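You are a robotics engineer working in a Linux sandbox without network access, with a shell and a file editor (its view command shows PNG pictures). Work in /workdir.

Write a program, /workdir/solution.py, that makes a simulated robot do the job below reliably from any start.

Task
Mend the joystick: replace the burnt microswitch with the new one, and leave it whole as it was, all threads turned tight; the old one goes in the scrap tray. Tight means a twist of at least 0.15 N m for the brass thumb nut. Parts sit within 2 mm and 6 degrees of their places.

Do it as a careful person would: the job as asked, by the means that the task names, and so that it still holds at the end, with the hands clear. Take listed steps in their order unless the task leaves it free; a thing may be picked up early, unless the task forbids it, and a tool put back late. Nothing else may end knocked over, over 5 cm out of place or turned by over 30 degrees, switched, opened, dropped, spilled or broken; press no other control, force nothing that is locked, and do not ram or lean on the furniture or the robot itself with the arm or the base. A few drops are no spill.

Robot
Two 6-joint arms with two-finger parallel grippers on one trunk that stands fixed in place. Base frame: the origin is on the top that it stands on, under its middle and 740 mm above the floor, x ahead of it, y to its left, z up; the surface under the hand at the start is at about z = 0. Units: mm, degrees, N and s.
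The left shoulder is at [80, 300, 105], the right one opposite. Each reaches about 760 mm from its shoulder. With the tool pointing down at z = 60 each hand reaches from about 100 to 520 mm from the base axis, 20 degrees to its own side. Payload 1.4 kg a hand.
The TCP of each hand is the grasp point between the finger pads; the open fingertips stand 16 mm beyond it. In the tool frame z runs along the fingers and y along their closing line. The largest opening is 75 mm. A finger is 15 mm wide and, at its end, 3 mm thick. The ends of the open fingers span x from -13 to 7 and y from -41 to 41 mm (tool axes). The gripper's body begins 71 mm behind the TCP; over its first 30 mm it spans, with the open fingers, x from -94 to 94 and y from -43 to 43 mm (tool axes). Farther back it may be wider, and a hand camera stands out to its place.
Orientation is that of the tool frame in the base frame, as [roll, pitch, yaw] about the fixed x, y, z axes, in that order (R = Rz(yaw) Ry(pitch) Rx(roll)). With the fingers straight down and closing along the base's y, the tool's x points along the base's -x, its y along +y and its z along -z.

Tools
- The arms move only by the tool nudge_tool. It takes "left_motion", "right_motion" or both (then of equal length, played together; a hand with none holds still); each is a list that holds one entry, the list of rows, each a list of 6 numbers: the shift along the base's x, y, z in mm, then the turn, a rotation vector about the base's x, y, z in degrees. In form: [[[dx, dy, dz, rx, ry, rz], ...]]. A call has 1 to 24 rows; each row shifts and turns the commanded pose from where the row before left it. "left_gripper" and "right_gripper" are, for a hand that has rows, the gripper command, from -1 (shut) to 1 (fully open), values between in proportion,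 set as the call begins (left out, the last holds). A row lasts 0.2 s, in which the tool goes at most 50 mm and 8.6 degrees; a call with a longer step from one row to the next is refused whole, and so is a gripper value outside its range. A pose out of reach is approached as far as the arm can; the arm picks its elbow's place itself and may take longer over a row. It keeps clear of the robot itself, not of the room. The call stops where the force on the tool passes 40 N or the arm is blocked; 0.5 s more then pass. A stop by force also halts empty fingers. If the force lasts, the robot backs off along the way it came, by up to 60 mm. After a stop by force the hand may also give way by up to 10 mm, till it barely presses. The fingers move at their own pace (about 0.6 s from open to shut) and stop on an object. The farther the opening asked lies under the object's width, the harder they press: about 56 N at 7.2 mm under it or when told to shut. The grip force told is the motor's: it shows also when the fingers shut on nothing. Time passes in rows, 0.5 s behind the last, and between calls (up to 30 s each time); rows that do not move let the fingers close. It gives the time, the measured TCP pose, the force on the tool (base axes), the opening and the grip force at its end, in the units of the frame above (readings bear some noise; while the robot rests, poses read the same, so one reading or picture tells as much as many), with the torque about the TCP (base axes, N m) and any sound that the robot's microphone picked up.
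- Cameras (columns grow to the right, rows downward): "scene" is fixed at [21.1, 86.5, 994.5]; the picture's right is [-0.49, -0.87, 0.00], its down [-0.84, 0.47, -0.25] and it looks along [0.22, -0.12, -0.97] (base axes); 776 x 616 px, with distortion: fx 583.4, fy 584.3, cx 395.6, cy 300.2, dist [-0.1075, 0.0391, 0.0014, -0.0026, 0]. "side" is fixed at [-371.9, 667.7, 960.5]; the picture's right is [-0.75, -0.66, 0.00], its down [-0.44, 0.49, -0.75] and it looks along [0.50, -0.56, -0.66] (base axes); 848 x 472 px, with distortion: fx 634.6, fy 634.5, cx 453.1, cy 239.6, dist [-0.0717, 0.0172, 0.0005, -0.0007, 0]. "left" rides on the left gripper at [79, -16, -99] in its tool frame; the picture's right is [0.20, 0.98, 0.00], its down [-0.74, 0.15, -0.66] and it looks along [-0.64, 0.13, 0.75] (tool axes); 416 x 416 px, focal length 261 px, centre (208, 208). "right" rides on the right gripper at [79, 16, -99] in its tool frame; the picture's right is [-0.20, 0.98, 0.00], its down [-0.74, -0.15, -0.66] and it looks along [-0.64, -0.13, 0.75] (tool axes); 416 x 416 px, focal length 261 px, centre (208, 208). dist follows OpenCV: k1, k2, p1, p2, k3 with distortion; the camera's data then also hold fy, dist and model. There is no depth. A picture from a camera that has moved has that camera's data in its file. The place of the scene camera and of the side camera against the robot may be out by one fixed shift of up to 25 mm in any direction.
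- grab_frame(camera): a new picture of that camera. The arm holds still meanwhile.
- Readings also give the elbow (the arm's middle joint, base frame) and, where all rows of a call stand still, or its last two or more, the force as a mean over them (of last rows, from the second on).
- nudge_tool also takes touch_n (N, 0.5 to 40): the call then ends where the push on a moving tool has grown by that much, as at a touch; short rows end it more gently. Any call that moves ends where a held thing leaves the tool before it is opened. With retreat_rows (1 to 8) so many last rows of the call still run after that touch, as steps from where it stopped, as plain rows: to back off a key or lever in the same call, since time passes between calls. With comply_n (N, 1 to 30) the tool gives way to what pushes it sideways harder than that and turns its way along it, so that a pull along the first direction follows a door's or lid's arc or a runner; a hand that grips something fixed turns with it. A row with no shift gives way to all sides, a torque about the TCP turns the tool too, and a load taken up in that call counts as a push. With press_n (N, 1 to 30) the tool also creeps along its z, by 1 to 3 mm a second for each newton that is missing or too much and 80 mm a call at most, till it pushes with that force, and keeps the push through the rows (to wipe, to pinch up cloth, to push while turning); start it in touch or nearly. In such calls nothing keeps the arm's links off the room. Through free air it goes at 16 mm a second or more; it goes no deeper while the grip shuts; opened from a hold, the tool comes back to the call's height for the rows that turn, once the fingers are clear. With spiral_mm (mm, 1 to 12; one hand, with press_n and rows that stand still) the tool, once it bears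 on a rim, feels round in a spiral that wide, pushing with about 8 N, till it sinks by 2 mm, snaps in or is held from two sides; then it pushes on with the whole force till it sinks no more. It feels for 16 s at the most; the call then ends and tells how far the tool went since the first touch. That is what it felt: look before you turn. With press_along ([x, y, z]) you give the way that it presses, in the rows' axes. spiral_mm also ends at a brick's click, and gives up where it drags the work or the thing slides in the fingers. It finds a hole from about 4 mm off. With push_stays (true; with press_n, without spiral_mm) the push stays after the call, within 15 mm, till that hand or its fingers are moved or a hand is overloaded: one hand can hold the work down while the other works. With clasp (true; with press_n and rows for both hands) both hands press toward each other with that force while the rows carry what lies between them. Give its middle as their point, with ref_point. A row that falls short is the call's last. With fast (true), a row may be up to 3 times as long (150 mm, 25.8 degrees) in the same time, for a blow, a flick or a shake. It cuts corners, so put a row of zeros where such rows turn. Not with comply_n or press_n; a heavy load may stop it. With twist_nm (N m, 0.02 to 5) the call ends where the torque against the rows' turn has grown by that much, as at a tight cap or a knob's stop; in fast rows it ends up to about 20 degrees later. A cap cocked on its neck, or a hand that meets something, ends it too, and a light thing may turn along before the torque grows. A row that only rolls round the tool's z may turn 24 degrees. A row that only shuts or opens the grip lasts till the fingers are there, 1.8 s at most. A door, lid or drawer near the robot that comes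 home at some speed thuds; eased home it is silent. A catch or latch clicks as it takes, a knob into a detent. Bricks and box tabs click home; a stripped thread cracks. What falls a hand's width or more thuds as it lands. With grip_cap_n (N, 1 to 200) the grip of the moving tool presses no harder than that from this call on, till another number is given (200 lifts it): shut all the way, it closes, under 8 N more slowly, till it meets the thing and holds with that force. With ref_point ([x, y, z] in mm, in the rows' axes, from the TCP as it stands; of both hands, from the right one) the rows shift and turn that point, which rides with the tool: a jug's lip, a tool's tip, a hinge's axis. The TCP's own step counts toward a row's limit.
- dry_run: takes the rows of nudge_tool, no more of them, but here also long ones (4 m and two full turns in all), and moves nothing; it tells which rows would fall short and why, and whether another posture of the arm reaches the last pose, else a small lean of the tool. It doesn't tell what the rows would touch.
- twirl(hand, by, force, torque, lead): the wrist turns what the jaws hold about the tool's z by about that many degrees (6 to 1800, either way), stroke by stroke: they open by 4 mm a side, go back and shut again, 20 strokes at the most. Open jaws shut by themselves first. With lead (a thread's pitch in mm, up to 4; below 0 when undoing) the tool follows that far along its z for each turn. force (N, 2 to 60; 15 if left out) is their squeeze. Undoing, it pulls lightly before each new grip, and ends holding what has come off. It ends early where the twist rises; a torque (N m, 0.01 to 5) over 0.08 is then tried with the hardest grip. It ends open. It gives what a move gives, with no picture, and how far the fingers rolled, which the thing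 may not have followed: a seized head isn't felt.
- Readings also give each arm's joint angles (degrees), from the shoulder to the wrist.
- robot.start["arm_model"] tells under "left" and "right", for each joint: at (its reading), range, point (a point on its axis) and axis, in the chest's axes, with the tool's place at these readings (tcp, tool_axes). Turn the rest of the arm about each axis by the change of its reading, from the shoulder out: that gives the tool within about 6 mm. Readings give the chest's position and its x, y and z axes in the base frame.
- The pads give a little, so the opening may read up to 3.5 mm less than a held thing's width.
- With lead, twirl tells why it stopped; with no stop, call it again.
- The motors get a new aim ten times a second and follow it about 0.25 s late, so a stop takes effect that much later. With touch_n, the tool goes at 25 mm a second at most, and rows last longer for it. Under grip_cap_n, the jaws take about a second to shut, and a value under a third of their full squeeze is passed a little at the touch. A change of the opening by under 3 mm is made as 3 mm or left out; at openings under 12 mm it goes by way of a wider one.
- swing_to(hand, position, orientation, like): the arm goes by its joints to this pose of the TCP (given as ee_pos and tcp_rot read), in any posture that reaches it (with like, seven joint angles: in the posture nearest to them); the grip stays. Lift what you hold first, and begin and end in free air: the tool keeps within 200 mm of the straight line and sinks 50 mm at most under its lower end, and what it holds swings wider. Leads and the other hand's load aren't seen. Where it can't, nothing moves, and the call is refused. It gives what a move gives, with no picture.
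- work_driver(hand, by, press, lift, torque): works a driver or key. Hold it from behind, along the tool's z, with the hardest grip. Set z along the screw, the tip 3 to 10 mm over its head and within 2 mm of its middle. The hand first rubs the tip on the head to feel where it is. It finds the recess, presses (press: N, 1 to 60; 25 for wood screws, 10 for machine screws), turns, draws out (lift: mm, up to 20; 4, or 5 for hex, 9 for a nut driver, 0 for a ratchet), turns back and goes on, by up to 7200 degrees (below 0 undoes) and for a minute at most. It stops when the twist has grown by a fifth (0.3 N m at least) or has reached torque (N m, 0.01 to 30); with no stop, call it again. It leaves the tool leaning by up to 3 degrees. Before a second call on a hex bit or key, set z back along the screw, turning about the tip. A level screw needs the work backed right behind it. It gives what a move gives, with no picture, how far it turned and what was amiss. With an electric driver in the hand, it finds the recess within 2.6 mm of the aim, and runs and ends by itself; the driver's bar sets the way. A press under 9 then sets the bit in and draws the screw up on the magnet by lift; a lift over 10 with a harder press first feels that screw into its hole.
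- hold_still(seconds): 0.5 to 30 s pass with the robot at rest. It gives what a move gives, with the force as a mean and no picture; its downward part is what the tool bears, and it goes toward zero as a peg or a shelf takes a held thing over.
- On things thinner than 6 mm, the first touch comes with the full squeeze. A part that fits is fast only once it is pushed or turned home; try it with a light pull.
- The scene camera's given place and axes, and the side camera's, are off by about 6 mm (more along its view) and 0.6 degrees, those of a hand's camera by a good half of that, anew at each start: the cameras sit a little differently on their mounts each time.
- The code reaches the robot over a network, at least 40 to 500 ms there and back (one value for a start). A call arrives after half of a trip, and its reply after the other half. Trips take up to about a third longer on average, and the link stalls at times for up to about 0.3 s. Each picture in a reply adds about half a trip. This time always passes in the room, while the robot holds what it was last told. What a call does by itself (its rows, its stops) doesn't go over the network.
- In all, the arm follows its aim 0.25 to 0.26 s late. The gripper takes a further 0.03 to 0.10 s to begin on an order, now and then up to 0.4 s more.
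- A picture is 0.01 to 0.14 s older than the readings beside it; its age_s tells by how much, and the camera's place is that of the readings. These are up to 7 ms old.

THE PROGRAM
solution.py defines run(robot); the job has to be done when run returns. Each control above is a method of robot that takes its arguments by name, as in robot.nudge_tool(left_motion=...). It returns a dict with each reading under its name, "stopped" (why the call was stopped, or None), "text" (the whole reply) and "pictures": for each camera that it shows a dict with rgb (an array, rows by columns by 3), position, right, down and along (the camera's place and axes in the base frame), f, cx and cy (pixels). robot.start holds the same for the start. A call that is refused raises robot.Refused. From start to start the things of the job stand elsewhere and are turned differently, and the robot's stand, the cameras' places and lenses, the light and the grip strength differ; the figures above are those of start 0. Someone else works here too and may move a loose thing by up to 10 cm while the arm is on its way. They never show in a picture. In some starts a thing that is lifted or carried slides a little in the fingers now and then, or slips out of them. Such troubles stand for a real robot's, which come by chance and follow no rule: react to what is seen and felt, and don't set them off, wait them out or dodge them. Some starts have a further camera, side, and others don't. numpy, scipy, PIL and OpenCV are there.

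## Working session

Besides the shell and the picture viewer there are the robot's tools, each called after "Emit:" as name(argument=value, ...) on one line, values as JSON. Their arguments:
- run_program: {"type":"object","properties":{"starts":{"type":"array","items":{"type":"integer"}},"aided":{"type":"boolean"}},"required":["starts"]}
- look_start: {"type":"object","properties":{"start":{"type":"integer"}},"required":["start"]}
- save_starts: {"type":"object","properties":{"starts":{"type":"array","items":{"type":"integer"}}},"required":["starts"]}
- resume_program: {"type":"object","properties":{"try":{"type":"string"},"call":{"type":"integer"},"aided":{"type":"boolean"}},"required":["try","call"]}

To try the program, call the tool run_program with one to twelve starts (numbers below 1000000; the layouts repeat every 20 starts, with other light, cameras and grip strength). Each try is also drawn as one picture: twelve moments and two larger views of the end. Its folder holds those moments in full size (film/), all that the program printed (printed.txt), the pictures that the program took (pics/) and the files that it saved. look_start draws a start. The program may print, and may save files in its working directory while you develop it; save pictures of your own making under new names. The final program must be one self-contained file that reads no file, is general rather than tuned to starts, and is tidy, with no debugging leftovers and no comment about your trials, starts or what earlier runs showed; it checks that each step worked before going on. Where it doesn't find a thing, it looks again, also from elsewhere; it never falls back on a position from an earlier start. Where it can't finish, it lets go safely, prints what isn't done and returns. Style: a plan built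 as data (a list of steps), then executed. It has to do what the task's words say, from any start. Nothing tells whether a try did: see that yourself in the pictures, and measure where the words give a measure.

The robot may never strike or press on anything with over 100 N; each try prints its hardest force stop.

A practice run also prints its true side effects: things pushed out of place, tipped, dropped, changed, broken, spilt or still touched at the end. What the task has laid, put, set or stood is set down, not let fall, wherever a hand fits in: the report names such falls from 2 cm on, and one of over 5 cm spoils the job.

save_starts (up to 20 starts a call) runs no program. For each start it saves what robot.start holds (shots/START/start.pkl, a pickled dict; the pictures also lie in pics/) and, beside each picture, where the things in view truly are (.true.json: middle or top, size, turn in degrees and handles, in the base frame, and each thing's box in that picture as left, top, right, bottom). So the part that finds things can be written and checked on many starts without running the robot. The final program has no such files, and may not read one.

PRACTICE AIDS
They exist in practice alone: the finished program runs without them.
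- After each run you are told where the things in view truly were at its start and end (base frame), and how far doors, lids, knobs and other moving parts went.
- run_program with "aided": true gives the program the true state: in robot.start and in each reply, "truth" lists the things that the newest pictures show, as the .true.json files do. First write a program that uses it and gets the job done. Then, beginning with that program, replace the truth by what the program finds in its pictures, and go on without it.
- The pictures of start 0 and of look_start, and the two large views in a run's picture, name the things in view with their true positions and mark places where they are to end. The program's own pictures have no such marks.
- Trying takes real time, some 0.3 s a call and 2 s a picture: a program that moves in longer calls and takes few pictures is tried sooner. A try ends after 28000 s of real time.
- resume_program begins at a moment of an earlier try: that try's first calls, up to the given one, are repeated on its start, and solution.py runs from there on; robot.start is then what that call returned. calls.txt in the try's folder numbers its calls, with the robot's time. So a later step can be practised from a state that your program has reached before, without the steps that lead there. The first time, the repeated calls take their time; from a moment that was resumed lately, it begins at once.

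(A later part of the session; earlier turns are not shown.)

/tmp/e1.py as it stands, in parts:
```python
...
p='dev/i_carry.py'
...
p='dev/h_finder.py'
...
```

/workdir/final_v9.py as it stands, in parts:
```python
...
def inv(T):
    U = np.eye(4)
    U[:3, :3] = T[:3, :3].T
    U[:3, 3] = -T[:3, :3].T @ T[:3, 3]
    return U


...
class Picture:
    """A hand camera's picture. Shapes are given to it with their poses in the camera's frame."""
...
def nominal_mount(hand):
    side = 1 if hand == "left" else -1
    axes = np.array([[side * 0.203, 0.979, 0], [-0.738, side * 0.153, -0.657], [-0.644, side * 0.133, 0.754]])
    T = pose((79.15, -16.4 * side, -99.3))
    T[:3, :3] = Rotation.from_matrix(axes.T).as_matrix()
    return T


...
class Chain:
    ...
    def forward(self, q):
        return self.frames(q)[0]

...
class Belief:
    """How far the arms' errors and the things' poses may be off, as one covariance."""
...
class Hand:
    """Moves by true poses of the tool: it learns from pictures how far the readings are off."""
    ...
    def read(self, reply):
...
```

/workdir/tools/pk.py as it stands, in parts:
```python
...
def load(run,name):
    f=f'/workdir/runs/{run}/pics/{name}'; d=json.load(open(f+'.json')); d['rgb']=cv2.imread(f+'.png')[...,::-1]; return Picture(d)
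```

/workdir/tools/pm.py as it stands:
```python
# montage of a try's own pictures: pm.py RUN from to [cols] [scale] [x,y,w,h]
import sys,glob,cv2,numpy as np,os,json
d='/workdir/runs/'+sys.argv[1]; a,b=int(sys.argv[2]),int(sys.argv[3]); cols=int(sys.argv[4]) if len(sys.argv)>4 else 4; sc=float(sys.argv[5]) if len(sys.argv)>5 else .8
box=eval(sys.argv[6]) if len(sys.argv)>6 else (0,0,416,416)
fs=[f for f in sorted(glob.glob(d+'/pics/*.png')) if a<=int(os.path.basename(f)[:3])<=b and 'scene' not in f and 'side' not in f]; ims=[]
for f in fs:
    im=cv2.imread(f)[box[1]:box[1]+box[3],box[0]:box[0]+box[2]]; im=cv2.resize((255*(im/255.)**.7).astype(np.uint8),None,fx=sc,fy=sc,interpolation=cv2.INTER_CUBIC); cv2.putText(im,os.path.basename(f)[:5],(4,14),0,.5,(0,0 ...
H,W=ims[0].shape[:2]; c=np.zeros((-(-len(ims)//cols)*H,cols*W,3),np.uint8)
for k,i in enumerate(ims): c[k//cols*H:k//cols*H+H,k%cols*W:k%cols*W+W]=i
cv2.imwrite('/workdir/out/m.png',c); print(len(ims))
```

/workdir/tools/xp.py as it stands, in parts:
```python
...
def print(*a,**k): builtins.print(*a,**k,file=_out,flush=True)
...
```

View /workdir/out/m.png

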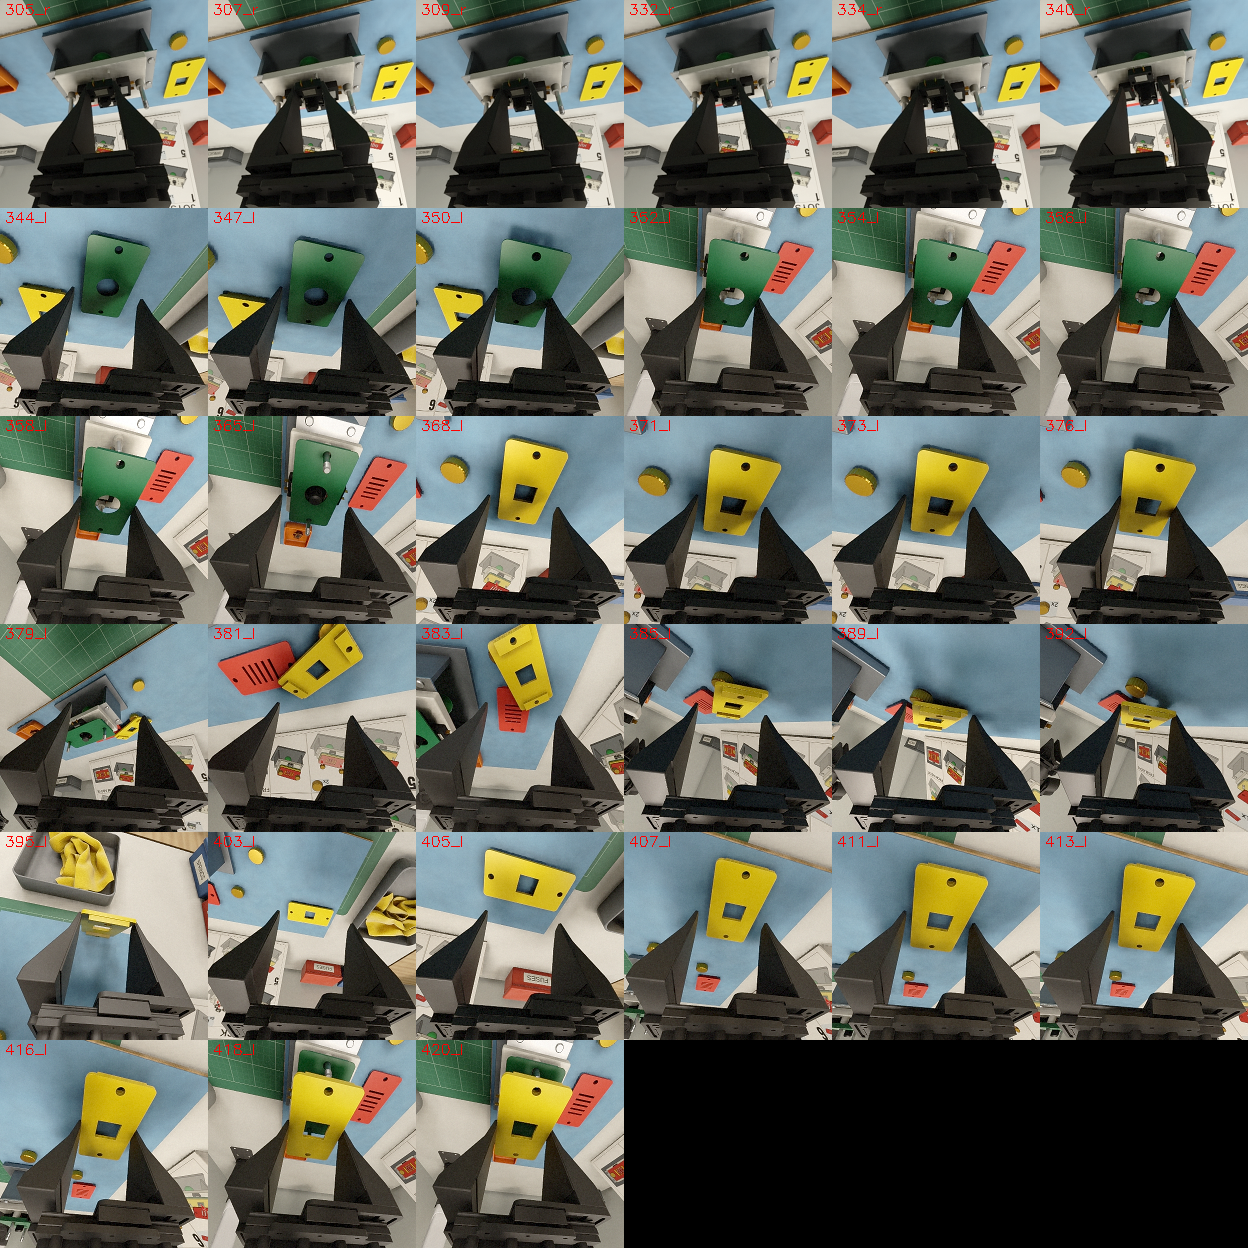

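Emit:
save_starts(starts=[52742,63384])

```text
shots/52742: start.pkl, pics/000_scene.true.json, pics/000_right.true.json, pics/000_left.true.json, pics/000_side.true.json
shots/63384: start.pkl, pics/000_scene.true.json, pics/000_right.true.json, pics/000_left.true.json, pics/000_side.true.json
```

```bash
cd /workdir; export OMP_NUM_THREADS=1; python3 - <<'P'
import pickle,glob,numpy as np
exec(open('final_v9.py').read())
class R: pass
def off(s):
    r=R(); r.start=pickle.load(open(f'shots/{s}/start.pkl','rb')); out=[]
    for n in ('left','right'):
        h=Hand(r,n,Belief()); p=Picture(r.start['pictures'][n])
        out.append((inv(h.chain.forward(h.q))@p.read_pose)[:3,3]-nominal_mount(n)[:3,3])
    return out
for s in [52742,63384,0,1,2,3]: print(s,[o.round(2) for o in off(s)])
import json
# stated camera places over the try: do repeated pictures agree?
fs=sorted(glob.glob('runs/032_start52742/pics/*_left.json'))[1:10]
for f in fs: print(f[-13:],json.load(open(f))['position'])
P
python3 tools/pm.py 032_start85568 330 440 7 0.44
```

```text
52742 [array([-3.03,  0.52,  2.4 ]), array([-0.58,  0.02,  0.63])]
63384 [array([-0.17,  0.21, -0.49]), array([1.37, 0.48, 1.36])]
0 [array([-0.04,  0.19, -0.51]), array([-0.15,  0.38,  0.79])]
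1 [array([ 0.19,  0.03, -1.09]), array([0.21, 0.35, 0.93])]
2 [array([-0.  , -0.2 , -0.46]), array([-0.19, -0.25,  0.82])]
3 [array([-0.07,  0.2 , -0.31]), array([-0.08, -0.08,  0.71])]
001_left.json [323.1, 280.2, 210.5]
003_left.json [323.1, 280.2, 210.5]
005_left.json [323.1, 280.2, 210.5]
011_left.json [190.6, 379.1, 274.8]
014_left.json [190.6, 379.1, 274.8]
016_left.json [190.5, 379.1, 274.7]
022_left.json [182.5, 134.5, 252.9]
024_left.json [182.5, 134.5, 252.9]
027_left.json [182.5, 134.4, 252.9]
39
```

View /workdir/out/m.png

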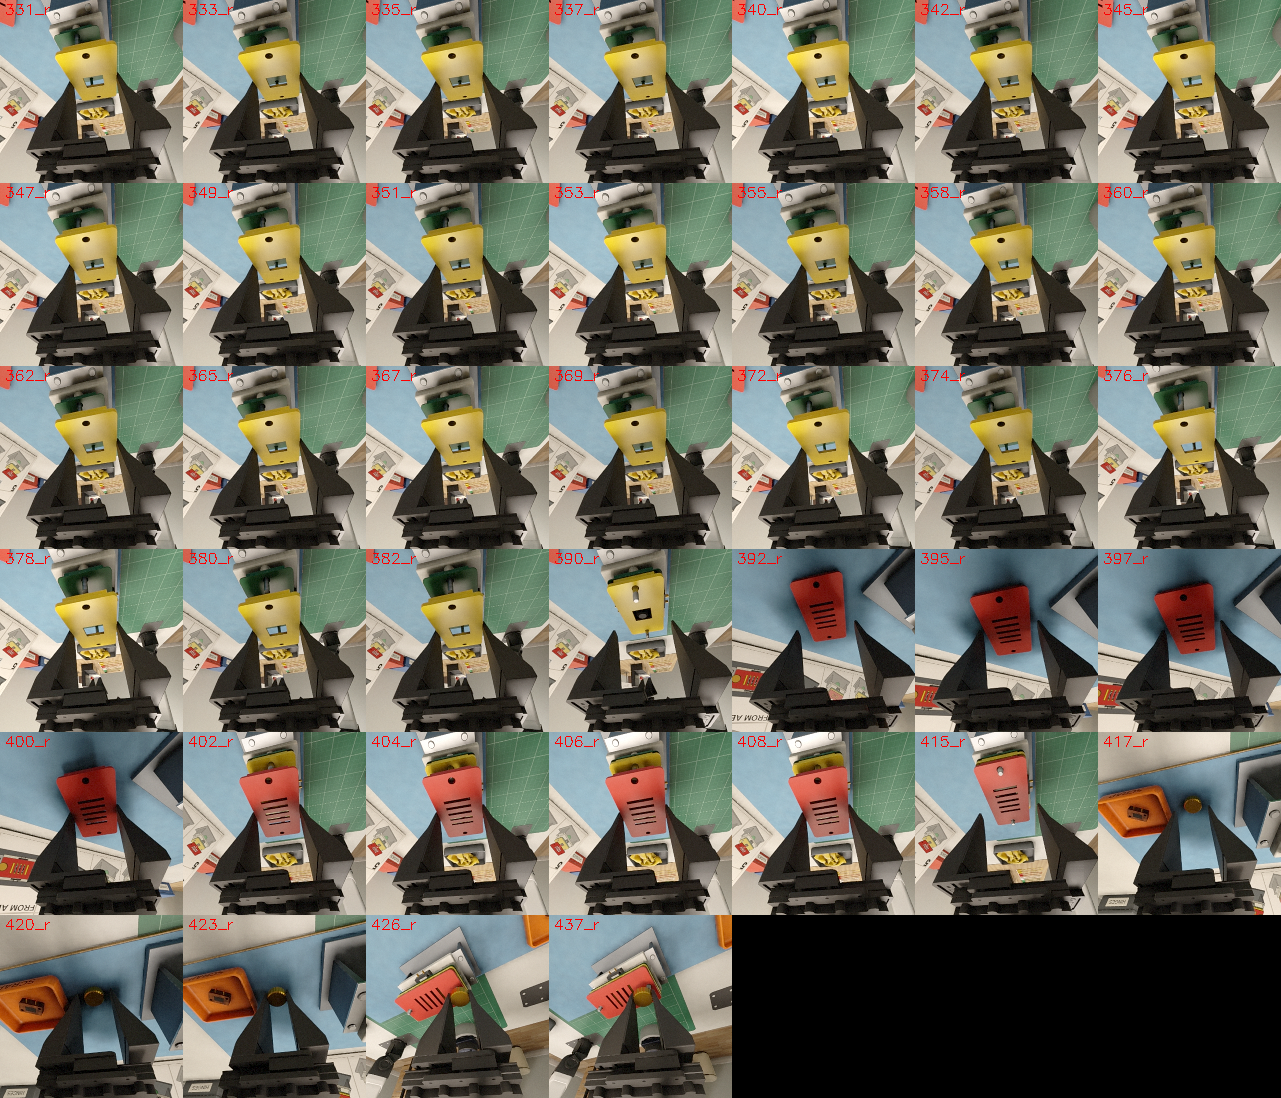

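```bash
cd /workdir; cmp solution.py runs/032_start62399/solution.py && cmp solution.py runs/031_start3001/solution.py && echo "same file as in the last 24 tries"; grep -nEi "open\(|exec\(|pickle|truth|/workdir|debug|todo|trial|earlier run|start [0-9]" solution.py || echo "no file reads or leftovers"; head -5 solution.py; cat runs/03[12]_*/printed.txt | sort | uniq -c
```

```text
same file as in the last 24 tries
394:    """The most promising of many trial states."""
399:    trials = state + scale * random.normal(size=(int(np.clip(400 * sway, 200, 4000)), 6)) * 1.2
400:    trials[0] = state
401:    cells = np.clip(np.rint(((trials - state) @ rates.T + 52) * 2).astype(int), 0, len(steps) - 1)
402:    score = evidence * table[np.arange(len(table)), cells].sum(axis=1) - 0.5 * np.sum(trials ** 2, axis=1)
403:    return trials[np.r_[0, np.argsort(-score)[:24]]], blur
"""Mend the joystick: replace its burnt microswitch, and lay the old one in the scrap tray.

The hands' cameras fit edge models of the parts to their pictures. From these fits the program learns both where the
parts are and how far the arms' readings are off. The steps are listed in PLAN, at the end of this file.
"""
      7 The burnt switch does not show clearly in the hand.
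     24 The joystick is mended.
      1 Trouble: the dust guard is not where it was.
      1 Trouble: the gate plate does not go down on to its seat.
      1 Trouble: the gate plate is not where it was.
      1 Trouble: the gate plate slipped out of the fingers.
      1 Trouble: the left nut slipped out of the fingers.
      1 Trouble: the link board is not where it was.
      1 Trouble: the new switch is not where it was.
```

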